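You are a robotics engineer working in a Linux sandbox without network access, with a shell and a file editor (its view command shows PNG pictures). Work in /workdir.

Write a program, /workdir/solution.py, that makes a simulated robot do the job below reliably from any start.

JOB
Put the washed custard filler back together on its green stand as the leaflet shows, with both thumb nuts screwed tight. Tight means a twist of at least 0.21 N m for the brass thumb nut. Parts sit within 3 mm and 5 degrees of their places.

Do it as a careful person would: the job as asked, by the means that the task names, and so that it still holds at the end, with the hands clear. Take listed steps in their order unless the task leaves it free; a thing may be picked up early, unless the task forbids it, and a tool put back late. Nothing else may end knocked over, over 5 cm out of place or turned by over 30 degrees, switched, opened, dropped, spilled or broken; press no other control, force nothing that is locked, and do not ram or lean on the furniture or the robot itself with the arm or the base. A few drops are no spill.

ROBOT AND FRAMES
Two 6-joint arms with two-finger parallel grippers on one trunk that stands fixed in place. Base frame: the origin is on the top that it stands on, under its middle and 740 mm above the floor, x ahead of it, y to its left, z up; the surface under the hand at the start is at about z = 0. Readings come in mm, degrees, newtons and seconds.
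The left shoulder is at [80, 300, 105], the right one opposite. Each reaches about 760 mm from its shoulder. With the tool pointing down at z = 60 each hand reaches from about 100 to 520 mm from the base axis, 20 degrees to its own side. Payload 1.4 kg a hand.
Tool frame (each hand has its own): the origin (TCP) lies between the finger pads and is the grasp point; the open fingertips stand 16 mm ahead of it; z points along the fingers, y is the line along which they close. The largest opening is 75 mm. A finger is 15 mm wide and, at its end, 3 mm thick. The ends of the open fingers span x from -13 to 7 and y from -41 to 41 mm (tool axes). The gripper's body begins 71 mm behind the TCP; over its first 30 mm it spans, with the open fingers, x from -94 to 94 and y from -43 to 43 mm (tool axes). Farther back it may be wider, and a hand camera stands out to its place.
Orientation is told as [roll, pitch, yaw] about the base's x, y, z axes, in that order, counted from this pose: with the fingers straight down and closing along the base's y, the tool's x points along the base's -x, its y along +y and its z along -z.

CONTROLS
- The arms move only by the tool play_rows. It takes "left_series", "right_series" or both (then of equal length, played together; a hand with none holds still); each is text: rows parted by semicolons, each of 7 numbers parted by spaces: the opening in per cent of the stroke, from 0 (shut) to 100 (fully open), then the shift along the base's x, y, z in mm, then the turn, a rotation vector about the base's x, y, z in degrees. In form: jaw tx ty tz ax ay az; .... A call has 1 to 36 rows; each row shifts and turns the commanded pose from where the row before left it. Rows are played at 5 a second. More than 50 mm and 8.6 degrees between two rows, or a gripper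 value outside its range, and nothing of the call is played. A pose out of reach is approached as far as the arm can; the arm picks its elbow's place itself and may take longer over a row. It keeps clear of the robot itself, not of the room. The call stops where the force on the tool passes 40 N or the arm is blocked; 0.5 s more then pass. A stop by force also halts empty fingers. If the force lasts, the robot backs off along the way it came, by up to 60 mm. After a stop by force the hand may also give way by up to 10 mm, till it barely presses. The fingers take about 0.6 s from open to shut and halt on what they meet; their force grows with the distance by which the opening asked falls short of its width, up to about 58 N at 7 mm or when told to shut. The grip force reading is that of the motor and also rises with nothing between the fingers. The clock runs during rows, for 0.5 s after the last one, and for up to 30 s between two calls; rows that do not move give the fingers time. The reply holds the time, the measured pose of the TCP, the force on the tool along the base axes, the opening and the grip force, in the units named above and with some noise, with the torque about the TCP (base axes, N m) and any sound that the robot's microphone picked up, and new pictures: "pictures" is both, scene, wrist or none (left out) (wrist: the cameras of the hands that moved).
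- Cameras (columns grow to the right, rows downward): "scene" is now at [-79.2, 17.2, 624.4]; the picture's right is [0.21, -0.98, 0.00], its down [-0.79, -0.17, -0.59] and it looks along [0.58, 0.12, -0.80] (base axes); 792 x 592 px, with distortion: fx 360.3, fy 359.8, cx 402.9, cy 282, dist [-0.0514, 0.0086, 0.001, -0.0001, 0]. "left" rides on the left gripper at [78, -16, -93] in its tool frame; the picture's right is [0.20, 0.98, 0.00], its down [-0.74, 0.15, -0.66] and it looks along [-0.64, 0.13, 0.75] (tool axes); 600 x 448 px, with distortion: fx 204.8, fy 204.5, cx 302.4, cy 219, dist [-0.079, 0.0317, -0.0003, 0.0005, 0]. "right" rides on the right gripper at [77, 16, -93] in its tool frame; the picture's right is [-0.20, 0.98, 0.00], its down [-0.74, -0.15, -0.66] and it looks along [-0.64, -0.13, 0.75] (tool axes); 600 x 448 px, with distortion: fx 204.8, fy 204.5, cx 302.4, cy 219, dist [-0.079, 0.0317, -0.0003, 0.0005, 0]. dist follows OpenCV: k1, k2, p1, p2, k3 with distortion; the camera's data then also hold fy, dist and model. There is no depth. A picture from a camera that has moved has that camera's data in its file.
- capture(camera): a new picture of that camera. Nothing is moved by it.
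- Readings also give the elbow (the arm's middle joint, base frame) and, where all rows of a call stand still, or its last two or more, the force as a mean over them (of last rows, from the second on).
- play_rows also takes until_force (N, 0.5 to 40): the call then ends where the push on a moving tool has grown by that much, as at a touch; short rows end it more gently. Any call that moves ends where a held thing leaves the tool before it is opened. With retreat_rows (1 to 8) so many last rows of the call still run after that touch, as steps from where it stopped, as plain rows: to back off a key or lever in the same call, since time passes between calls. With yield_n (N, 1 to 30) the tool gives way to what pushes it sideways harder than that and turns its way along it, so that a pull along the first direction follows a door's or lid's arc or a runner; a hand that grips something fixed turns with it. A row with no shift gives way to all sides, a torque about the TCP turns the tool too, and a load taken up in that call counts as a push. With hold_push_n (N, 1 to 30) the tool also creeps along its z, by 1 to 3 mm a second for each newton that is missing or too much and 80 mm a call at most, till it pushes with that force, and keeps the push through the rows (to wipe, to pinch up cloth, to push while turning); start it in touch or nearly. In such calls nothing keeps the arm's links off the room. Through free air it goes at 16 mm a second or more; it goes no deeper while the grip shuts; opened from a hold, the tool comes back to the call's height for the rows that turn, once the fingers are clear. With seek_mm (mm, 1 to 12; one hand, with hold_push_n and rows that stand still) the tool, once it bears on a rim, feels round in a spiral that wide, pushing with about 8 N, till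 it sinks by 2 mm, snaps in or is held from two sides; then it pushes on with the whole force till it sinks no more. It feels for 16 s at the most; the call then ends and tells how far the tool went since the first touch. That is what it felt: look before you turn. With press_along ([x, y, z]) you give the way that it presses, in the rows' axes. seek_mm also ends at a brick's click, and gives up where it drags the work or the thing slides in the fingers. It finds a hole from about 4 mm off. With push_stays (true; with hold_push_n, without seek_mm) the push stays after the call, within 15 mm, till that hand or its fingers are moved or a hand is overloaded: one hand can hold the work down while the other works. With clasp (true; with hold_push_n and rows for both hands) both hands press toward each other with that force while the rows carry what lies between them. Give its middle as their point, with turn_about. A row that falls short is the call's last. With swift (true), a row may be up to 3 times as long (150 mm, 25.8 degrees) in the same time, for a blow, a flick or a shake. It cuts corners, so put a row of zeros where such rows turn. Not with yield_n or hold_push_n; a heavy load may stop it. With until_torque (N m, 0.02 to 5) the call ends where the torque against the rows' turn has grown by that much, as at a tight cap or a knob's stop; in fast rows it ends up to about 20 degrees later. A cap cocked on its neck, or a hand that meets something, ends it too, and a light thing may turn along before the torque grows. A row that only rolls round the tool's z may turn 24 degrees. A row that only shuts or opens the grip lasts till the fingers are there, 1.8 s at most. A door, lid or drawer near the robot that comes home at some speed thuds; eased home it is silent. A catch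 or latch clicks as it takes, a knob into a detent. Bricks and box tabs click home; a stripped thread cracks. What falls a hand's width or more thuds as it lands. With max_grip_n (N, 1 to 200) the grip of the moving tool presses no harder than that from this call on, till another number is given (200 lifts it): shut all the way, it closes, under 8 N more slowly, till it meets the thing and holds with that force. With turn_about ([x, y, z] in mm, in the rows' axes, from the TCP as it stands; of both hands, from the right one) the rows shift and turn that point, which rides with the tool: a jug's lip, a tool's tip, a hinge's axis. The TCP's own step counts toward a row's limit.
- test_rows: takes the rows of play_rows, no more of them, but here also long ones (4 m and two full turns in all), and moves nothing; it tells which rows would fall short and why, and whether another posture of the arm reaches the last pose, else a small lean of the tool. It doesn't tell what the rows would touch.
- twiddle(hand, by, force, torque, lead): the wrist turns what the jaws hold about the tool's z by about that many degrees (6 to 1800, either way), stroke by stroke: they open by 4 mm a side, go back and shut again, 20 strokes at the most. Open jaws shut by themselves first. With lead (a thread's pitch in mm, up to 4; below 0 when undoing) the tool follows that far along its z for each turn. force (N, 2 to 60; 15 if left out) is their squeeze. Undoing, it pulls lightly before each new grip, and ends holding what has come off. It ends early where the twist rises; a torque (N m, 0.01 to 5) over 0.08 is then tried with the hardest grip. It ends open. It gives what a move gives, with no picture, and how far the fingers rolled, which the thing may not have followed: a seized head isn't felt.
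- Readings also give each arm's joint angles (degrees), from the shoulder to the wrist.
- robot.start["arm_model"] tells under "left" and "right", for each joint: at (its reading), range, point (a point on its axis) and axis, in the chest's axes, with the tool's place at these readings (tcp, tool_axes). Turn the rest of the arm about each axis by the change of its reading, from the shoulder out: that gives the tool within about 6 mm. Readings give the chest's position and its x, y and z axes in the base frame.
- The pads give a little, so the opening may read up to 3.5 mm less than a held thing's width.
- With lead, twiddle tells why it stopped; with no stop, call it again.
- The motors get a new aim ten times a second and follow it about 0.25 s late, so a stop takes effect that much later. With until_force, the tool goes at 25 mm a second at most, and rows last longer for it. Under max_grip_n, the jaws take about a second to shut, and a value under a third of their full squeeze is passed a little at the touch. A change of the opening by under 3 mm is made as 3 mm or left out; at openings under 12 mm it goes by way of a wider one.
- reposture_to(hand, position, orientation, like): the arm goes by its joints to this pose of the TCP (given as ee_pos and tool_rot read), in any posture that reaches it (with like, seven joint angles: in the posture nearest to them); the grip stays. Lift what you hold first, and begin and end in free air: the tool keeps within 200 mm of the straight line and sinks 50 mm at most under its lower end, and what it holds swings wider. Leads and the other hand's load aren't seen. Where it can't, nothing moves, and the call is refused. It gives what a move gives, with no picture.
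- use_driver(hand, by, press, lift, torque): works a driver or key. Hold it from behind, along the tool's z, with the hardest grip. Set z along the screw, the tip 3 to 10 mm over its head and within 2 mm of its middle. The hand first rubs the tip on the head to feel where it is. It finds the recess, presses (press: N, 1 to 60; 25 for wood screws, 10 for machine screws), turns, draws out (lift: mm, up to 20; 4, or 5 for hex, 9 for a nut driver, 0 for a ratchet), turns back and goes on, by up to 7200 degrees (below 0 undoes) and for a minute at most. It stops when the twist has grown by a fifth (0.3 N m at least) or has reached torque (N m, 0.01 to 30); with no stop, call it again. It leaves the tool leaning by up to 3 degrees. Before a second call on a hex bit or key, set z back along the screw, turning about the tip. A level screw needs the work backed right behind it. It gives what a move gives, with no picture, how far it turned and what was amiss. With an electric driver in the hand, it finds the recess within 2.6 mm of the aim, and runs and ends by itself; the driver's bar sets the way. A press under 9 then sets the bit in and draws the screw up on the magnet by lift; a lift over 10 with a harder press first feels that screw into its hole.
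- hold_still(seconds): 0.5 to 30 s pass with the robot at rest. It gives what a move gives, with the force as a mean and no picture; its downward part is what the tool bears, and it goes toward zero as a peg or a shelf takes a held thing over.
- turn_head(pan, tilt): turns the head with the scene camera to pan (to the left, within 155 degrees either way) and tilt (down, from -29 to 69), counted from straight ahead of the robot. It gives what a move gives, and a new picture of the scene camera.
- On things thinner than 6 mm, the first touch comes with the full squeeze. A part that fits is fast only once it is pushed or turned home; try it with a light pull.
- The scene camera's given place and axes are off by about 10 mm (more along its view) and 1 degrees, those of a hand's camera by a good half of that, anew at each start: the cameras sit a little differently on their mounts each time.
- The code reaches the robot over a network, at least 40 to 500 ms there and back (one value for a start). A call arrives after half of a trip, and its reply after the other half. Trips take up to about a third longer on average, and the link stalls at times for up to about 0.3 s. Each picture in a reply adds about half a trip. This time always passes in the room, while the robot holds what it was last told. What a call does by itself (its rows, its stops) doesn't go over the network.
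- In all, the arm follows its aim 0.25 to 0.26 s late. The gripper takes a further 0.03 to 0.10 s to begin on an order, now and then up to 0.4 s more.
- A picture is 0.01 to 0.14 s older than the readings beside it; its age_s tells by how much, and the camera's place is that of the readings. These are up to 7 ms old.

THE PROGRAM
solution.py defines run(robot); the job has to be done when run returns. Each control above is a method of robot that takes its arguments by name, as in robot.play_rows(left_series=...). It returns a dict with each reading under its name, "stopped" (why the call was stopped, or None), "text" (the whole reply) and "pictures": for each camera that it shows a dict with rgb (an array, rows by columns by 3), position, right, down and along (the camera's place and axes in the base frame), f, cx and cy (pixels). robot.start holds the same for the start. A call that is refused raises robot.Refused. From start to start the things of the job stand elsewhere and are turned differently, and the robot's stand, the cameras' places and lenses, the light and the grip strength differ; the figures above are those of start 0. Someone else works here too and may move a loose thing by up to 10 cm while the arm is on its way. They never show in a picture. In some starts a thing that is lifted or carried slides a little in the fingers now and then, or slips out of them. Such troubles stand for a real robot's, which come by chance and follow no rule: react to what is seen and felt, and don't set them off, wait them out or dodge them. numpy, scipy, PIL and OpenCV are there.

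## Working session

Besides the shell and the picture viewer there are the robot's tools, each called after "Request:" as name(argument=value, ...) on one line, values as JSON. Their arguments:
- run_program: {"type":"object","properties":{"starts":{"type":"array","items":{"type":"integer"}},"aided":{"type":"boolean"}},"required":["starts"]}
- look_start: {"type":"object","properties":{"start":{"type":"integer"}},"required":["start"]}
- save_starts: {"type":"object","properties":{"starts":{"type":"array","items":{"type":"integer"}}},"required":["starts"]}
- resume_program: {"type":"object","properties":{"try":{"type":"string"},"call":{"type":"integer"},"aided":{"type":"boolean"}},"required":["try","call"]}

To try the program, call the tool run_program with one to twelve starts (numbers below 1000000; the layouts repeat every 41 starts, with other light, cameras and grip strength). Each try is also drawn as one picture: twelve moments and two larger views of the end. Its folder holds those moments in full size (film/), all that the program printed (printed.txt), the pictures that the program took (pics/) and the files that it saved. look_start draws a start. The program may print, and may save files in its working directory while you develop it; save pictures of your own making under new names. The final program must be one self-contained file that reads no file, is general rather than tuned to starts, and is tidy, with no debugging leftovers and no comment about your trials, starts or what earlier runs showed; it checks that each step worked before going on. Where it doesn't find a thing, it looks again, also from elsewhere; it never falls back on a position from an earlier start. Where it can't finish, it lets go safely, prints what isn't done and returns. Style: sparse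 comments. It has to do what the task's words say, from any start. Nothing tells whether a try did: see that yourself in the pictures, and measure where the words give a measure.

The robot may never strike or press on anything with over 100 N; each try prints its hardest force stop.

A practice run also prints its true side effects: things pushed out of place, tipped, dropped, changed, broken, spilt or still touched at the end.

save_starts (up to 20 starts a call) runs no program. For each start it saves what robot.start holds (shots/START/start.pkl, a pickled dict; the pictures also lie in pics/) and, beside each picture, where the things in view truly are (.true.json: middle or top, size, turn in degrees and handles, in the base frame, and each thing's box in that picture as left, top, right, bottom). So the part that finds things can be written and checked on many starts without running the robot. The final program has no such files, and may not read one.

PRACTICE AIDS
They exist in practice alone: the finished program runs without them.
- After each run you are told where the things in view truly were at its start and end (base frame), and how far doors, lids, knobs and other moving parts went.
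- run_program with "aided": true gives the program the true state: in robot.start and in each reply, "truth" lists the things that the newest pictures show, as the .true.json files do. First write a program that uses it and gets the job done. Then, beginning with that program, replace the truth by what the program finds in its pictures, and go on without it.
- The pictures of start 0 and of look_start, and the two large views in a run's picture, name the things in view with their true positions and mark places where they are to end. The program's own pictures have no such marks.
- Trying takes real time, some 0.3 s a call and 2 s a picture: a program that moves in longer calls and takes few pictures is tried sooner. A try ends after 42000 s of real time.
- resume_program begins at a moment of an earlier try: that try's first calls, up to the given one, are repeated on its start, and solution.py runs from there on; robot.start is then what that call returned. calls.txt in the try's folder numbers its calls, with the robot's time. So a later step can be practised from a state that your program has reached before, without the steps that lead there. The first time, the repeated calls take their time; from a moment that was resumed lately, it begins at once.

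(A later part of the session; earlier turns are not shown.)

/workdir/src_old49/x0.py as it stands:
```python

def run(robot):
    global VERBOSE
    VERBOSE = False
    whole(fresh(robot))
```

Request:
run_program(starts=[1000,1001,1002,1003,1004,1005,1006,1007,1008,1009,1010,1011])

```text
start 1000: the program ran to its end; ended at 1665 s after 586 calls; force stops 0; side effects: none; picture: runs/080_start1000/film.png
truly, at the start (base frame, mm): custard filler stand middle [344.0, 213.0, 84.0], turned -99.0 degrees; white nozzle middle [429.0, 536.0, 26.0], turned -78.0 degrees; white nozzle middle [236.0, 534.0, 26.0], turned -13.0 degrees; white nozzle middle [223.0, 176.0, 26.0], turned 83.0 degrees; blue gasket middle [305.0, -110.0, 18.0], turned -90.0 degrees; red valve middle [295.0, 570.0, 42.0], turned -90.0 degrees; red valve middle [295.0, 500.0, 42.0], turned -90.0 degrees; red valve middle [295.0, 430.0, 42.0], turned -90.0 degrees; amber barrel middle [464.0, 371.0, 31.0], turned 164.0 degrees; amber barrel middle [507.0, 560.0, 31.0], turned -20.0 degrees; amber barrel middle [544.0, 386.0, 31.0], turned 3.0 degrees; clamp plate middle [395.0, -110.0, 19.0], turned -90.0 degrees; wooden push bar middle [212.0, -37.0, 9.0], turned -76.0 degrees; black piston middle [124.0, 462.0, 44.0], turned -158.0 degrees; black piston middle [162.0, 110.0, 44.0], turned 23.0 degrees; black piston middle [468.0, 267.0, 44.0], turned 63.0 degrees
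truly, at the end (base frame, mm): custard filler stand middle [344.0, 213.0, 84.0], turned -99.0 degrees; blue gasket middle [344.0, 213.0, 82.0], turned -99.0 degrees; amber barrel middle [343.0, 213.0, 115.0], turned 169.0 degrees; amber barrel middle [356.0, 287.0, 115.0], turned -14.0 degrees; amber barrel middle [332.0, 139.0, 115.0], turned -67.0 degrees; clamp plate middle [344.0, 213.0, 149.0], turned -99.0 degrees; wooden push bar middle [343.0, 212.0, 197.0], turned -100.0 degrees; black piston middle [355.0, 287.0, 163.0], turned 88.0 degrees; black piston middle [343.0, 213.0, 162.0], turned 44.0 degrees; black piston middle [331.0, 138.0, 162.0], turned -21.0 degrees; brass thumb nut middle [364.0, 333.0, 160.0], turned -37.0 degrees; brass thumb nut middle [324.0, 93.0, 160.0], turned 33.0 degrees
The filler is together and both nuts are tight.

start 1001: the program ran to its end; ended at 1458 s after 553 calls; force stops 0; side effects: none; picture: runs/080_start1001/film.png
truly, at the start (base frame, mm): custard filler stand middle [361.0, -107.0, 84.0], turned -87.0 degrees; white nozzle middle [614.0, 206.0, 26.0], turned -69.0 degrees; white nozzle middle [223.0, -14.0, 26.0], turned -93.0 degrees; white nozzle middle [207.0, -99.0, 26.0], turned 46.0 degrees; blue gasket middle [305.0, -410.0, 18.0], turned -90.0 degrees; red valve middle [295.0, 270.0, 42.0], turned -90.0 degrees; red valve middle [295.0, 200.0, 42.0], turned -90.0 degrees; red valve middle [295.0, 130.0, 42.0], turned -90.0 degrees; amber barrel middle [437.0, 352.0, 31.0], turned -78.0 degrees; amber barrel middle [525.0, 101.0, 31.0], turned 148.0 degrees; amber barrel middle [514.0, 203.0, 31.0], turned 155.0 degrees; clamp plate middle [395.0, -410.0, 19.0],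 turned -90.0 degrees; wooden push bar middle [463.0, -301.0, 19.0], turned -83.0 degrees; black piston middle [378.0, 79.0, 44.0], turned -90.0 degrees; black piston middle [545.0, -180.0, 44.0], turned 116.0 degrees; black piston middle [194.0, -338.0, 44.0], turned 159.0 degrees
truly, at the end (base frame, mm): custard filler stand middle [360.0, -107.0, 84.0], turned -87.0 degrees; blue gasket middle [360.0, -107.0, 82.0], turned 93.0 degrees; amber barrel middle [356.0, -32.0, 115.0], turned -150.0 degrees; amber barrel middle [365.0, -184.0, 115.0], turned 122.0 degrees; amber barrel middle [359.0, -107.0, 115.0], turned 112.0 degrees; clamp plate middle [360.0, -107.0, 149.0], turned 93.0 degrees; wooden push bar middle [360.0, -108.0, 197.0], turned 93.0 degrees; black piston middle [356.0, -32.0, 163.0], turned -42.0 degrees; black piston middle [359.0, -107.0, 163.0], turned 166.0 degrees; black piston middle [364.0, -184.0, 162.0], turned -124.0 degrees; brass thumb nut middle [366.0, -229.0, 160.0], turned -44.0 degrees; brass thumb nut middle [354.0, 15.0, 160.0], turned 95.0 degrees
The filler is together and both nuts are tight.

start 1002: the program ran to its end; ended at 1437 s after 539 calls; force stops 0; side effects: none; picture: runs/080_start1002/film.png
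truly, at the start (base frame, mm): custard filler stand middle [352.0, 84.0, 84.0], turned -89.0 degrees; white nozzle middle [275.0, 263.0, 26.0], turned -100.0 degrees; white nozzle middle [286.0, 553.0, 26.0], turned 116.0 degrees; white nozzle middle [224.0, 144.0, 26.0], turned -53.0 degrees; blue gasket middle [305.0, -210.0, 18.0], turned -90.0 degrees; red valve middle [295.0, 470.0, 42.0], turned -90.0 degrees; red valve middle [295.0, 400.0, 42.0], turned -90.0 degrees; red valve middle [295.0, 330.0, 42.0], turned -90.0 degrees; amber barrel middle [452.0, 370.0, 31.0], turned -64.0 degrees; amber barrel middle [170.0, 218.0, 31.0], turned 137.0 degrees; amber barrel middle [459.0, 138.0, 31.0], turned -176.0 degrees; clamp plate middle [395.0, -210.0, 19.0], turned -90.0 degrees; wooden push bar middle [516.0, -288.0, 9.0], turned -130.0 degrees; black piston middle [488.0, 220.0, 44.0], turned 29.0 degrees; black piston middle [509.0, 292.0, 44.0], turned -90.0 degrees; black piston middle [470.0, 0.0, 44.0], turned -67.0 degrees
truly, at the end (base frame, mm): custard filler stand middle [352.0, 84.0, 84.0], turned -89.0 degrees; blue gasket middle [353.0, 84.0, 82.0], turned -89.0 degrees; amber barrel middle [353.0, 8.0, 115.0], turned -138.0 degrees; amber barrel middle [352.0, 84.0, 115.0], turned 92.0 degrees; amber barrel middle [351.0, 160.0, 115.0], turned 140.0 degrees; clamp plate middle [352.0, 84.0, 149.0], turned -89.0 degrees; wooden push bar middle [351.0, 84.0, 197.0], turned -90.0 degrees; black piston middle [351.0, 160.0, 163.0], turned 29.0 degrees; black piston middle [352.0, 84.0, 162.0], turned -120.0 degrees; black piston middle [352.0, 8.0, 162.0], turned -81.0 degrees; brass thumb nut middle [350.0, 206.0, 160.0], turned -177.0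 degrees; brass thumb nut middle [354.0, -38.0, 160.0], turned -8.0 degrees
the nozzle is not where it was
The filler is together and both nuts are tight.

start 1003: the program ran to its end; ended at 2082 s after 806 calls; force stops 0; side effects: none; picture: runs/080_start1003/film.png
truly, at the start (base frame, mm): custard filler stand middle [298.0, -38.0, 84.0], turned 93.0 degrees; white nozzle middle [464.0, 424.0, 26.0], turned -157.0 degrees; white nozzle middle [166.0, -20.0, 26.0], turned -78.0 degrees; white nozzle middle [595.0, 287.0, 26.0], turned -98.0 degrees; blue gasket middle [255.0, -360.0, 18.0], turned -90.0 degrees; red valve middle [245.0, 320.0, 42.0], turned -90.0 degrees; red valve middle [245.0, 250.0, 42.0], turned -90.0 degrees; red valve middle [245.0, 180.0, 42.0], turned -90.0 degrees; amber barrel middle [238.0, 405.0, 31.0], turned 138.0 degrees; amber barrel middle [376.0, 396.0, 31.0], turned 140.0 degrees; amber barrel middle [489.0, 252.0, 31.0], turned 117.0 degrees; clamp plate middle [345.0, -360.0, 19.0], turned -90.0 degrees; wooden push bar middle [468.0, -285.0, 14.0], turned -82.0 degrees; black piston middle [405.0, 28.0, 44.0], turned -23.0 degrees; black piston middle [142.0, -107.0, 44.0], turned 174.0 degrees; black piston middle [433.0, 148.0, 44.0], turned -4.0 degrees
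truly, at the end (base frame, mm): custard filler stand middle [298.0, -38.0, 84.0], turned 93.0 degrees; blue gasket middle [298.0, -39.0, 82.0], turned 93.0 degrees; amber barrel middle [302.0, -114.0, 115.0], turned 1.0 degrees; amber barrel middle [298.0, -38.0, 115.0], turned 68.0 degrees; amber barrel middle [294.0, 38.0, 115.0], turned 60.0 degrees; clamp plate middle [298.0, -39.0, 149.0], turned 93.0 degrees; wooden push bar middle [297.0, -38.0, 197.0], turned 93.0 degrees; black piston middle [302.0, -114.0, 162.0], turned -80.0 degrees; black piston middle [294.0, 38.0, 162.0], turned -152.0 degrees; black piston middle [298.0, -38.0, 162.0], turned 10.0 degrees; brass thumb nut middle [306.0, -160.0, 160.0], turned 133.0 degrees; brass thumb nut middle [291.0, 83.0, 160.0], turned -92.0 degrees
the barrel is not in the fingers
the nut is not in the fingers
the nut is not in the fingers
the piston cannot be taken as planned
the bar cannot be taken as planned
the bar is not in the fingers
The filler is together and both nuts are tight.

start 1004: the program ran to its end; ended at 1523 s after 574 calls; force stops 0; side effects: none; picture: runs/080_start1004/film.png
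truly, at the start (base frame, mm): custard filler stand middle [361.0, 24.0, 84.0], turned -89.0 degrees; white nozzle middle [253.0, 20.0, 26.0], turned -20.0 degrees; white nozzle middle [355.0, 422.0, 26.0], turned 145.0 degrees; white nozzle middle [482.0, -1.0, 26.0], turned -3.0 degrees; blue gasket middle [305.0, -310.0, 18.0], turned -90.0 degrees; red valve middle [295.0, 370.0, 42.0], turned -90.0 degrees; red valve middle [295.0, 300.0, 42.0], turned -90.0 degrees; red valve middle [295.0, 230.0, 42.0], turned -90.0 degrees; amber barrel middle [452.0, 343.0, 31.0], turned -45.0 degrees; amber barrel middle [471.0, -97.0, 31.0], turned -101.0 degrees; amber barrel middle [492.0, 99.0, 31.0], turned -101.0 degrees; clamp plate middle [395.0, -310.0, 19.0], turned -90.0 degrees; wooden push bar middle [566.0, -301.0, 9.0], turned 13.0 degrees; black piston middle [205.0, 238.0, 44.0], turned -91.0 degrees; black piston middle [160.0, 57.0, 44.0], turned -160.0 degrees; black piston middle [543.0, -106.0, 44.0], turned 29.0 degrees
truly, at the end (base frame, mm): custard filler stand middle [361.0, 24.0, 84.0], turned -89.0 degrees; blue gasket middle [361.0, 24.0, 82.0], turned 91.0 degrees; amber barrel middle [359.0, 100.0, 115.0], turned -89.0 degrees; amber barrel middle [362.0, -52.0, 115.0], turned -70.0 degrees; amber barrel middle [360.0, 25.0, 115.0], turned -99.0 degrees; clamp plate middle [361.0, 25.0, 149.0], turned 91.0 degrees; wooden push bar middle [361.0, 24.0, 197.0], turned 91.0 degrees; black piston middle [358.0, 100.0, 162.0], turned -134.0 degrees; black piston middle [362.0, -52.0, 162.0], turned 171.0 degrees; black piston middle [360.0, 24.0, 162.0], turned 44.0 degrees; brass thumb nut middle [358.0, 146.0, 160.0], turned -150.0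 degrees; brass thumb nut middle [364.0, -98.0, 160.0], turned 95.0 degrees
the nozzle is not where it was
The filler is together and both nuts are tight.

start 1005: the program ran to its end; ended at 1780 s after 696 calls; force stops 0; side effects: none; picture: runs/080_start1005/film.png
truly, at the start (base frame, mm): custard filler stand middle [347.0, 14.0, 84.0], turned -90.0 degrees; white nozzle middle [380.0, 473.0, 26.0], turned 16.0 degrees; white nozzle middle [120.0, 136.0, 26.0], turned -97.0 degrees; white nozzle middle [538.0, 247.0, 26.0], turned -145.0 degrees; blue gasket middle [305.0, -310.0, 18.0], turned -90.0 degrees; red valve middle [295.0, 370.0, 42.0], turned -90.0 degrees; red valve middle [295.0, 300.0, 42.0], turned -90.0 degrees; red valve middle [295.0, 230.0, 42.0], turned -90.0 degrees; amber barrel middle [237.0, 229.0, 31.0], turned 116.0 degrees; amber barrel middle [527.0, 347.0, 31.0], turned 170.0 degrees; amber barrel middle [203.0, 101.0, 31.0], turned -25.0 degrees; clamp plate middle [395.0, -310.0, 19.0], turned -90.0 degrees; wooden push bar middle [558.0, -343.0, 9.0], turned 80.0 degrees; black piston middle [447.0, 133.0, 44.0], turned 12.0 degrees; black piston middle [508.0, -147.0, 44.0], turned -99.0 degrees; black piston middle [410.0, 292.0, 44.0], turned 71.0 degrees
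truly, at the end (base frame, mm): custard filler stand middle [347.0, 14.0, 84.0], turned -90.0 degrees; blue gasket middle [347.0, 14.0, 82.0], turned -90.0 degrees; amber barrel middle [347.0, 89.0, 115.0], turned 68.0 degrees; amber barrel middle [347.0, 15.0, 115.0], turned 121.0 degrees; amber barrel middle [347.0, -62.0, 115.0], turned -55.0 degrees; clamp plate middle [348.0, 14.0, 149.0], turned 90.0 degrees; wooden push bar middle [348.0, 14.0, 197.0], turned 91.0 degrees; black piston middle [347.0, 90.0, 162.0], turned 27.0 degrees; black piston middle [348.0, -62.0, 163.0], turned -69.0 degrees; black piston middle [347.0, 14.0, 162.0], turned 29.0 degrees; brass thumb nut middle [347.0, 136.0, 160.0], turned 118.0 degrees; brass thumb nut middle [348.0, -108.0, 160.0], turned 177.0 degrees
The filler is together and both nuts are tight.

start 1006: the program ran to its end; ended at 1937 s after 779 calls; force stops 0; side effects: none; picture: runs/080_start1006/film.png
truly, at the start (base frame, mm): custard filler stand middle [375.0, 202.0, 84.0], turned -88.0 degrees; white nozzle middle [175.0, 315.0, 26.0], turned 73.0 degrees; white nozzle middle [190.0, 519.0, 26.0], turned -27.0 degrees; white nozzle middle [541.0, 568.0, 26.0], turned 64.0 degrees; blue gasket middle [305.0, -110.0, 18.0], turned -90.0 degrees; red valve middle [295.0, 570.0, 42.0], turned -90.0 degrees; red valve middle [295.0, 500.0, 42.0], turned -90.0 degrees; red valve middle [295.0, 430.0, 42.0], turned -90.0 degrees; amber barrel middle [516.0, 384.0, 31.0], turned -22.0 degrees; amber barrel middle [139.0, 405.0, 31.0], turned 166.0 degrees; amber barrel middle [357.0, 684.0, 31.0], turned -48.0 degrees; clamp plate middle [395.0, -110.0, 19.0], turned -90.0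 degrees; wooden push bar middle [518.0, -149.0, 16.0], turned -118.0 degrees; black piston middle [482.0, 469.0, 44.0], turned -150.0 degrees; black piston middle [490.0, 233.0, 44.0], turned 168.0 degrees; black piston middle [276.0, 298.0, 44.0], turned 3.0 degrees
truly, at the end (base frame, mm): custard filler stand middle [375.0, 202.0, 84.0], turned -88.0 degrees; blue gasket middle [375.0, 201.0, 82.0], turned -88.0 degrees; amber barrel middle [375.0, 202.0, 115.0], turned -58.0 degrees; amber barrel middle [372.0, 279.0, 115.0], turned 77.0 degrees; amber barrel middle [377.0, 125.0, 115.0], turned -167.0 degrees; clamp plate middle [375.0, 201.0, 149.0], turned -88.0 degrees; wooden push bar middle [374.0, 201.0, 197.0], turned -89.0 degrees; black piston middle [375.0, 202.0, 162.0], turned -179.0 degrees; black piston middle [372.0, 278.0, 162.0], turned -115.0 degrees; black piston middle [377.0, 126.0, 162.0], turned -40.0 degrees; brass thumb nut middle [370.0, 324.0, 160.0], turned -134.0 degrees; brass thumb nut middle [379.0, 80.0, 160.0], turned 34.0 degrees
the barrel is not in the fingers
the barrel cannot be taken as planned
the bar does not go in
The filler is together and both nuts are tight.

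start 1007: the program ran to its end; ended at 1730 s after 710 calls; force stops 0; side effects: none; picture: runs/080_start1007/film.png
truly, at the start (base frame, mm): custard filler stand middle [372.0, -113.0, 84.0], turned -90.0 degrees; white nozzle middle [193.0, 43.0, 26.0], turned -152.0 degrees; white nozzle middle [441.0, 198.0, 26.0], turned 18.0 degrees; white nozzle middle [81.0, 2.0, 26.0], turned -125.0 degrees; blue gasket middle [305.0, -410.0, 18.0], turned -90.0 degrees; red valve middle [295.0, 270.0, 42.0], turned -90.0 degrees; red valve middle [295.0, 200.0, 42.0], turned -90.0 degrees; red valve middle [295.0, 130.0, 42.0], turned -90.0 degrees; amber barrel middle [288.0, 362.0, 31.0], turned 28.0 degrees; amber barrel middle [256.0, -89.0, 31.0], turned -6.0 degrees; amber barrel middle [522.0, -183.0, 31.0], turned -95.0 degrees; clamp plate middle [395.0, -410.0, 19.0], turned -90.0 degrees; wooden push bar middle [525.0, -415.0, 16.0], turned -106.0 degrees; black piston middle [402.0, 129.0, 44.0], turned 153.0 degrees; black piston middle [498.0, -38.0, 44.0], turned 30.0 degrees; black piston middle [484.0, 39.0, 44.0], turned -100.0 degrees
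truly, at the end (base frame, mm): custard filler stand middle [372.0, -113.0, 84.0], turned -90.0 degrees; blue gasket middle [372.0, -113.0, 82.0], turned 90.0 degrees; amber barrel middle [373.0, -37.0, 115.0], turned -46.0 degrees; amber barrel middle [371.0, -189.0, 115.0], turned -6.0 degrees; amber barrel middle [371.0, -114.0, 115.0], turned -79.0 degrees; clamp plate middle [372.0, -114.0, 149.0], turned 90.0 degrees; wooden push bar middle [372.0, -113.0, 197.0], turned 90.0 degrees; black piston middle [371.0, -114.0, 162.0], turned 138.0 degrees; black piston middle [372.0, -189.0, 162.0], turned -31.0 degrees; black piston middle [372.0, -36.0, 162.0], turned -116.0 degrees; brass thumb nut middle [372.0, 9.0, 160.0], turned -177.0 degrees; brass thumb nut middle [372.0, -235.0, 160.0], turned -111.0 degrees
the bar cannot be taken as planned
the right arm was stopped: it fell short
The filler is together and both nuts are tight.

start 1008: the program did not end by itself; ended at 90 s after 16 calls; force stops 0; side effects: none; picture: runs/080_start1008/film.png
truly, at the start (base frame, mm): custard filler stand middle [361.0, 2.0, 84.0], turned -93.0 degrees; white nozzle middle [637.0, 302.0, 26.0], turned -59.0 degrees; white nozzle middle [149.0, 311.0, 26.0], turned 28.0 degrees; white nozzle middle [538.0, -42.0, 26.0], turned -48.0 degrees; blue gasket middle [305.0, -310.0, 18.0], turned -90.0 degrees; red valve middle [295.0, 370.0, 42.0], turned -90.0 degrees; red valve middle [295.0, 300.0, 42.0], turned -90.0 degrees; red valve middle [295.0, 230.0, 42.0], turned -90.0 degrees; amber barrel middle [485.0, 448.0, 31.0], turned 160.0 degrees; amber barrel middle [249.0, 122.0, 31.0], turned -169.0 degrees; amber barrel middle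 [252.0, 482.0, 31.0], turned -137.0 degrees; clamp plate middle [395.0, -310.0, 19.0], turned -90.0 degrees; wooden push bar middle [475.0, -310.0, 25.0], turned -90.0 degrees; black piston middle [582.0, -260.0, 44.0], turned -122.0 degrees; black piston middle [510.0, 69.0, 44.0], turned -154.0 degrees; black piston middle [469.0, -74.0, 44.0], turned 136.0 degrees
truly, at the end (base frame, mm): custard filler stand middle [361.0, 2.0, 84.0], turned -93.0 degrees; white nozzle middle [637.0, 302.0, 26.0], turned -59.0 degrees; white nozzle middle [149.0, 311.0, 26.0], turned 28.0 degrees; white nozzle middle [538.0, -42.0, 26.0], turned -48.0 degrees; blue gasket middle [305.0, -310.0, 18.0], turned -90.0 degrees; red valve middle [295.0, 370.0, 42.0], turned -90.0 degrees; red valve middle [295.0, 300.0, 42.0], turned -90.0 degrees; red valve middle [295.0, 230.0, 42.0], turned -90.0 degrees; amber barrel middle [485.0, 448.0, 31.0], turned 160.0 degrees; amber barrel middle [249.0, 122.0, 31.0], turned -169.0 degrees; amber barrel middle [252.0, 482.0, 31.0], turned -137.0 degrees; clamp plate middle [395.0, -310.0, 19.0], turned -90.0 degrees; wooden push bar middle [475.0, -310.0, 25.0], turned -90.0 degrees; black piston middle [582.0, -260.0, 44.0], turned -122.0 degrees; black piston middle [510.0, 69.0, 44.0], turned -154.0 degrees; black piston middle [469.0, -74.0, 44.0], turned 136.0 degrees

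start 1009: the program ran to its end; ended at 1466 s after 546 calls; force stops 0; side effects: none; picture: runs/080_start1009/film.png
truly, at the start (base frame, mm): custard filler stand middle [357.0, 221.0, 84.0], turned -88.0 degrees; white nozzle middle [505.0, 367.0, 26.0], turned 16.0 degrees; white nozzle middle [345.0, 660.0, 26.0], turned 9.0 degrees; white nozzle middle [140.0, 536.0, 26.0], turned -102.0 degrees; blue gasket middle [305.0, -110.0, 18.0], turned -90.0 degrees; red valve middle [295.0, 570.0, 42.0], turned -90.0 degrees; red valve middle [295.0, 500.0, 42.0], turned -90.0 degrees; red valve middle [295.0, 430.0, 42.0], turned -90.0 degrees; amber barrel middle [88.0, 461.0, 31.0], turned 169.0 degrees; amber barrel middle [467.0, 448.0, 31.0], turned -39.0 degrees; amber barrel middle [224.0, 327.0, 31.0], turned 86.0 degrees; clamp plate middle [395.0, -110.0, 19.0], turned -90.0 degrees; wooden push bar middle [483.0, -61.0, 25.0], turned -110.0 degrees; black piston middle [517.0, 213.0, 44.0], turned -104.0 degrees; black piston middle [224.0, 52.0, 44.0], turned 103.0 degrees; black piston middle [494.0, 107.0, 44.0], turned 166.0 degrees
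truly, at the end (base frame, mm): custard filler stand middle [357.0, 221.0, 84.0], turned -88.0 degrees; blue gasket middle [357.0, 221.0, 82.0], turned -89.0 degrees; amber barrel middle [354.0, 296.0, 115.0], turned 6.0 degrees; amber barrel middle [356.0, 221.0, 115.0], turned -67.0 degrees; amber barrel middle [358.0, 145.0, 115.0], turned -47.0 degrees; clamp plate middle [356.0, 221.0, 149.0], turned -88.0 degrees; wooden push bar middle [356.0, 220.0, 197.0], turned -89.0 degrees; black piston middle [356.0, 221.0, 162.0], turned -72.0 degrees; black piston middle [358.0, 144.0, 162.0], turned 135.0 degrees; black piston middle [354.0, 296.0, 163.0], turned -132.0 degrees; brass thumb nut middle [353.0, 343.0, 160.0], turned -106.0 degrees; brass thumb nut middle [360.0, 99.0, 160.0], turned 67.0 degrees
The filler is together and both nuts are tight.

start 1010: the program ran to its end; ended at 1552 s after 670 calls; force stops 0; side effects: none; picture: runs/080_start1010/film.png
truly, at the start (base frame, mm): custard filler stand middle [308.0, -51.0, 84.0], turned -91.0 degrees; white nozzle middle [541.0, 368.0, 26.0], turned 20.0 degrees; white nozzle middle [392.0, 319.0, 26.0], turned -116.0 degrees; white nozzle middle [205.0, -37.0, 26.0], turned -47.0 degrees; blue gasket middle [255.0, -360.0, 18.0], turned -90.0 degrees; red valve middle [245.0, 320.0, 42.0], turned -90.0 degrees; red valve middle [245.0, 250.0, 42.0], turned -90.0 degrees; red valve middle [245.0, 180.0, 42.0], turned -90.0 degrees; amber barrel middle [395.0, 220.0, 31.0], turned 26.0 degrees; amber barrel middle [469.0, 30.0, 31.0], turned 161.0 degrees; amber barrel middle [94.0, 83.0, 31.0], turned 166.0 degrees; clamp plate middle [345.0, -360.0, 19.0], turned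 -90.0 degrees; wooden push bar middle [485.0, -422.0, 9.0], turned 21.0 degrees; black piston middle [419.0, 117.0, 44.0], turned -176.0 degrees; black piston middle [436.0, -209.0, 44.0], turned 98.0 degrees; black piston middle [179.0, -197.0, 44.0], turned 84.0 degrees
truly, at the end (base frame, mm): custard filler stand middle [308.0, -51.0, 84.0], turned -91.0 degrees; blue gasket middle [308.0, -52.0, 82.0], turned 89.0 degrees; amber barrel middle [306.0, -129.0, 115.0], turned -21.0 degrees; amber barrel middle [309.0, 25.0, 115.0], turned 129.0 degrees; amber barrel middle [308.0, -50.0, 115.0], turned 180.0 degrees; clamp plate middle [308.0, -52.0, 149.0], turned 89.0 degrees; wooden push bar middle [308.0, -51.0, 197.0], turned 89.0 degrees; black piston middle [309.0, 25.0, 162.0], turned 168.0 degrees; black piston middle [306.0, -128.0, 163.0], turned 112.0 degrees; black piston middle [308.0, -50.0, 162.0], turned 112.0 degrees; brass thumb nut middle [310.0, 71.0, 160.0], turned -84.0 degrees; brass thumb nut middle [305.0, -173.0, 160.0], turned 4.0 degrees
the nut is not where it was
The filler is together and both nuts are tight.

start 1011: the program ran to its end; ended at 2397 s after 734 calls; force stops 0; side effects: none; picture: runs/080_start1011/film.png
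truly, at the start (base frame, mm): custard filler stand middle [350.0, 176.0, 84.0], turned -86.0 degrees; white nozzle middle [469.0, 379.0, 26.0], turned 167.0 degrees; white nozzle middle [77.0, 434.0, 13.0], turned 176.0 degrees; white nozzle middle [225.0, 123.0, 26.0], turned -74.0 degrees; blue gasket middle [255.0, -160.0, 18.0], turned -90.0 degrees; red valve middle [245.0, 520.0, 42.0], turned -90.0 degrees; red valve middle [245.0, 450.0, 42.0], turned -90.0 degrees; red valve middle [245.0, 380.0, 42.0], turned -90.0 degrees; amber barrel middle [84.0, 560.0, 31.0], turned 110.0 degrees; amber barrel middle [276.0, 633.0, 31.0], turned 39.0 degrees; amber barrel middle [136.0, 180.0, 31.0], turned 174.0 degrees; clamp plate middle [345.0, -160.0, 19.0], turned -90.0 degrees; wooden push bar middle [515.0, -188.0, 17.0], turned 143.0 degrees; black piston middle [497.0, 78.0, 44.0], turned -107.0 degrees; black piston middle [442.0, -38.0, 44.0], turned -113.0 degrees; brass thumb nut middle [460.0, 139.0, 9.0], turned -29.0 degrees
truly, at the end (base frame, mm): custard filler stand middle [350.0, 176.0, 84.0], turned -86.0 degrees; blue gasket middle [350.0, 176.0, 82.0], turned -86.0 degrees; amber barrel middle [350.0, 176.0, 115.0], turned -8.0 degrees; amber barrel middle [355.0, 101.0, 115.0], turned -16.0 degrees; amber barrel middle [345.0, 251.0, 115.0], turned 148.0 degrees; clamp plate middle [350.0, 176.0, 149.0], turned -86.0 degrees; wooden push bar middle [350.0, 176.0, 197.0], turned -87.0 degrees; black piston middle [354.0, 101.0, 162.0], turned -68.0 degrees; black piston middle [349.0, 176.0, 162.0], turned -102.0 degrees; black piston middle [346.0, 252.0, 162.0], turned -93.0 degrees; brass thumb nut middle [342.0, 298.0, 160.0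], turned 25.0 degrees; brass thumb nut middle [358.0, 54.0, 160.0], turned -111.0 degrees
the right hand has nowhere to look from
no way to bring the nozzle
the left hand has nowhere to look from
the left hand has met something
the nozzle is not in its place
The filler is together and both nuts are tight.
```

```bash
cd /workdir; cp solution.py final_080.py; ls runs/080_start1008; cat runs/080_start1008/printed.txt; tail -3 runs/080_start1008/calls.txt; free -m; dmesg 2>/dev/null | tail -8; cat /sys/fs/cgroup/memory.max /sys/fs/cgroup/memory.events /sys/fs/cgroup/memory.peak 2>/dev/null; grep -n "maps" src/p*.py
```

```text
calls.txt
film
film.png
pics
printed.txt
solution.py
14 82.7 s play_rows
15 88.0 s play_rows
16 89.3 s turn_head
               total        used        free      shared  buff/cache   available
Mem:            3983         316        3716          13         150        3667
Swap:              0           0           0
src/p3_vision.py:33:        self.maps, self.blurred = {}, False
src/p3_vision.py:67:        if key not in self.maps:
src/p3_vision.py:68:            self.maps[key] = make()
src/p3_vision.py:69:        return self.maps[key]
```

```bash
cd /workdir && sed -n 1,110p src/p3_vision.py; grep -n "lru_cache" -A1 src/p*.py
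```

```text
# ---------------------------------------------------------------- vision

# log red/green, log blue/green and log brightness against the table: middle, then half width.
COLOURS = {
    'green': ((-.47, -.15, -1.15), (.26, .17, .8)), 'blue': ((-.6, .58, -.7), (.35, .33, .8)),
    'red': ((1.15, -.25, -1.5), (.6, .35, 1.)), 'walnut': ((.43, -.42, -1.1), (.15, .2, .6)),
    'beech': ((.26, -.39, -.55), (.11, .15, .55)), 'brass': ((.38, -.85, -1.15), (.28, .4, .85)),
    'amber': ((.2, -.48, -.45), (.15, .38, .55)), 'steel': ((.05, -.11, -.55), (.07, .075, .45)),
    'black': ((0, 0, -2.3), (.25, .25, 1.05)),
}


def blur(image, sigma):
    return cv2.GaussianBlur(image, (0, 0), sigma)


def sample(image, u):
    u = u.astype(np.float32)
    return cv2.remap(image, u[..., 0], u[..., 1], cv2.INTER_LINEAR, borderMode=cv2.BORDER_REPLICATE)


class View:
    """A picture, the camera's pose, and the bodies (shape, pose) that may hide things in it."""

    def __init__(self, picture, M, bodies=()):
        self.pose, self.bodies = M, list(bodies)
        self.focal = np.array([picture['f'], picture['fy']])
        self.middle = np.array([picture['cx'], picture['cy']])
        self.lens = np.array(picture['dist'], float)
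        self.image = blur(np.asarray(picture['rgb'])[..., :3].astype(np.float32), .6)
        self.maps, self.blurred = {}, False

    def project(self, X):
        c = apply(inverse(self.pose), X)
        p = c[..., :2] / c[..., 2:].clip(1e-3)
        x, y = p[..., 0], p[..., 1]
        r = np.minimum(x * x + y * y, 5)
        k1, k2, p1, p2, k3 = self.lens
        g = 1 + r * (k1 + r * (k2 + r * k3))
        bent = x * g + 2 * p1 * x * y + p2 * (r + 2 * x * x), y * g + p1 * (r + 2 * y * y) + 2 * p2 * x * y
        return np.stack(bent, -1) * self.focal + self.middle

    def frames(self, X, border=5):
        u = self.project(X)
        return ((u > border) & (u < np.array(self.image.shape[1::-1]) - 1 - border)).all(-1)

    def shows(self, X, bodies=None):
        ok, eye, bodies = self.frames(X), self.pose[:3, 3], bodies or self.bodies
        centres = np.reshape([apply(M, shape.centre) - eye for shape, M in bodies], (-1, 3))
        along = ((X - eye) @ centres.T / length(X - eye)[:, None]).clip(0)
        near = length(centres) ** 2 - along ** 2 < np.square([shape.radius + 1 for shape, _ in bodies])
        for (shape, M), passing in zip(bodies, near.T):
            passing = passing & ok
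            if passing.any() and shape is not FOOT:
                local = inverse(M)
                ok[passing] = ~shape.hides(apply(local, X[passing]), apply(local, eye), .6)
        return ok

    def normals(self, X, D):
        u = self.project(X)
        t = self.project(X + .05 * D) - u
        return u, t[:, ::-1] * [1, -1] / (length(t)[:, None] + 1e-9)

    def cached(self, key, make):
        if key not in self.maps:
            self.maps[key] = make()
        return self.maps[key]

    def tones(self):
        L = np.log(self.image + 6)
        some = L[::4, ::4].reshape(-1, 3)
        bright = some[(np.ptp(some, axis=1) < .25) & (some[:, 1] >= np.percentile(some[:, 1], 60))]
        L -= np.median(bright if len(bright) > 50 else some, 0)
        return np.dstack([L[..., 0] - L[..., 1], L[..., 2] - L[..., 1], L[..., 1]])

    def likeness(self, colour):
        tones = self.cached('tones', self.tones)
        if colour == 'pale':
            return np.float32((length(blur(tones, 1)[..., :2]) < .13) & (tones[..., 2] > -1.1))
        if colour == 'white':
            pale, size = self.likeness('pale'), (41, 41) if self.blurred else (151, 151)
            around = cv2.blur(pale * tones[..., 2], size) / (cv2.blur(pale, size) + 1e-3)
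            return np.float32(pale * ((tones[..., 2] - around) / .15).clip(0, 1))
        middle, width = np.float32(COLOURS[colour])
        return 1 / (1 + np.square((tones - middle) / width).sum(2) ** 3)

    def relief(self):
        """Sharp shading within white areas, which the table's soft veins lack."""
        L = blur(self.cached('tones', self.tones)[..., 2], .8)
        steep = (cv2.Sobel(L, -1, 1, 0) ** 2 + cv2.Sobel(L, -1, 0, 1) ** 2) / .2 ** 2
        return blur(np.float32(cv2.erode(self.likeness('pale'), np.ones((5, 5))) * steep / (steep + 1)), 1.5)

    def tint(self, colour, sigma):
        return self.cached((colour, sigma), lambda: blur(self.cached(colour, lambda: self.likeness(colour)), sigma))

    def directions(self):
        """Edge direction as a doubled angle, of length near 1 on a clear edge."""
        L = np.log(self.image + 25)
        gx, gy = cv2.Sobel(L, -1, 1, 0) / 8, cv2.Sobel(L, -1, 0, 1) / 8
        xx, yy, xy = (gx * gx).sum(2), (gy * gy).sum(2), (gx * gy).sum(2)
        return np.dstack([xx - yy, 2 * xy]) / (xx + yy + .02 ** 2)[..., None]

    def grain(self, sigma):
        return self.cached(sigma, lambda: blur(self.cached('directions', self.directions), sigma))

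    def nearest_edges(self, u, n, reach):
        """Signed distance along n to the edge nearest each pixel u, and a weight for it."""
        t = np.arange(-reach - 1, reach + 1.01, .5)
src/p1_geo.py:8:from functools import lru_cache
src/p1_geo.py-9-from itertools import chain, islice, permutations, product, takewhile
--
src/p2_shapes.py:58:    @lru_cache(maxsize=None)
src/p2_shapes.py-59-    def surface(self):
--
src/p2_shapes.py:163:@lru_cache(maxsize=None)
src/p2_shapes.py-164-def fingers(opening):
--
src/p2_shapes.py:170:@lru_cache(maxsize=None)
src/p2_shapes.py-171-def camera(side):
--
src/p6_plan.py:207:@lru_cache(maxsize=None)
src/p6_plan.py-208-def strip_holds(kind):
--
src/p6_plan.py:220:@lru_cache(maxsize=4)
src/p6_plan.py-221-def pinches(kind, axes, seed):
```

```bash
cd /workdir && ls && cat src/x0.py && grep -n "def survey" -A70 src/p7_job.py
```

```text
__pycache__
acc.py
acc2.py
all.sh
ba.py
base.py
body.py
build.py
cal.py
cal2.py
cals.pkl
cases.py
cases2.py
crop.py
crop2.py
dbg.py
det.py
det2.py
det2s.py
drift.py
dry.py
ed.py
final_080.py
fitkin.py
fl.py
g1.py
g2.py
g3.py
g4.py
g5.py
g6.py
g7.py
g8.py
g9.py
geo.py
grip.pkl
guard_d.pkl
guard_in.pkl
kin.py
last.sh
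lib.py
lint.py
log.sh
mont.py
mv.py
nutatt.py
off.py
pics
pl.py
plays.py
pn.py
pp.py
pp2.py
prof.py
prof2.py
prof3.py
prof4.py
pt.py
py
runs
seat.py
seat_s.py
sfm.py
shots
sight.pkl
sim.py
solution.py
src
src_old43
src_old49
src_old50
src_old54
src_old55
src_old59
src_old61
src_old62
src_old63
src_old66
src_old71
src_old79
start0
t1.py
t2.py
t3.py
t4.py
t5.py
t6.py
t7.py
t8.py
tab.py
tr.py
tw.py
views0.pkl
vis.py
why.py

def run(robot):
    global VERBOSE, UNTIL, CAP
    VERBOSE = False; UNTIL = None; CAP = 7000
    if START % 3 == 0: FORCES['piston'] = 4
    whole(fresh(robot))
142:    def survey(self):
143-        """Finds the stand, gauges both arms on it, and then finds the parts."""
144-        world = self.world
145-        for arm in self.arms:
146-            world.gauge_gripper(arm)
147-        world.find_stand(world.scene_view(self.robot.start['pictures']['scene']))
148-        for arm in self.arms:
149-            self.move(arm, arm.swing([arm.angles(), arm.angles() - [0, 30, 0, 0, 0, 0], PARK]))
150-        for pan in 8, 30, -15:
151-            view = self.overview(pan)
152-            if world.has_stand and world.gauge(view) or world.find_stand(view):
153-                break
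154-        else:
155-            raise Trouble('the stand is not to be seen')
156-        world.find_leaflet(view)
157-        world.scan(view)
158-        corners = [*box((-55, 55), (-140, 0, 140), [8]), *box([0], STUDS, (SHELF, STUD_TOP))]
159-        points, views = apply(self.calibration.stand(), corners), []
160-        for arm in self.arms:
161-            tried, good = [], 0
162-            while good < 5 and len(tried) < 9:
163-                try:
164-                    views.append(self.peek(arm, points, tried, 45 if good < 2 else 25))
165-                    good += views[-1].gauged
166-                except Trouble as trouble:
167-                    print(trouble)
168-                    tried.append(arm.angles())
169-            self.park(arm)
170-        world.parts, world.fixtures = [], {}
171-        view = self.overview()
172-        world.gauge(view)
173-        world.find_leaflet(view)
174-        world.scan(view)
175-        for view in views:
176-            world.review(view)
177-            world.scan(view)
178-        try:
179-            self.seek(lambda: not world.missing())
180-        except Trouble as trouble:
181-            print(trouble)
182-
183-
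184-# ---------------------------------------------------------------- the job
185-
186-STEPS = {'gasket': (0,), 'nozzle': STATIONS, 'valve': STATIONS, 'barrel': STATIONS, 'plate': (0,), 'nut': STUDS,
187-         'piston': STATIONS, 'bar': (0,)}
188-GUIDES = {'gasket': STUDS, 'plate': STUDS, 'bar': STATIONS}
189-PUSH_FITS = ('nozzle', 'piston', 'bar')
190-FORCES = {'piston': 20, 'bar': 16}
191-GIVE = .19
192-TWIST = .5
193-
194-
195-class Screwer:
196-    """Turns a nut that sits on its stud, stroke by stroke."""
197-
198-    OPEN = FITS['nut'].width + 14
199-
200-    def __init__(self, job, nut):
201-        self.job, self.nut = job, nut
202-        seat = job.calibration.stand() @ pose([0, nut.seat[1, 3], CLAMPED])
203-        plans = [(arm, *plan_strokes(job.world, arm, nut, seat)) for arm in job.arms]
204-        self.arm, self.sweep, self.tilt, self.yaw = max(plans, key=lambda p: p[1] / (2.5 + parked(p[0]) + p[0].snags))
205-        if not self.sweep:
206-            raise Trouble('a nut cannot be turned')
207-        arm = self.arm
208-        job.take_turn(arm)
209-        arm.jaw = self.OPEN
210-        job.hover(arm, self.at(0, 20), 1.2)
211-        job.look(arm)
212-        arm.shift(self.at(0), 3)
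```

```bash
cd /workdir && grep -n "maps" src/*.py && free -m
```

```text
src/dev.py:56:    snap('stand', view, [(s.reference, M, (0, 255, 255))]); view.maps.clear(); return ok
src/dev.py:151:    view.maps.clear()
src/p3_vision.py:33:        self.maps, self.blurred = {}, False
src/p3_vision.py:67:        if key not in self.maps:
src/p3_vision.py:68:            self.maps[key] = make()
src/p3_vision.py:69:        return self.maps[key]
               total        used        free      shared  buff/cache   available
Mem:            3983         369        3516          13         342        3614
Swap:              0           0           0
```

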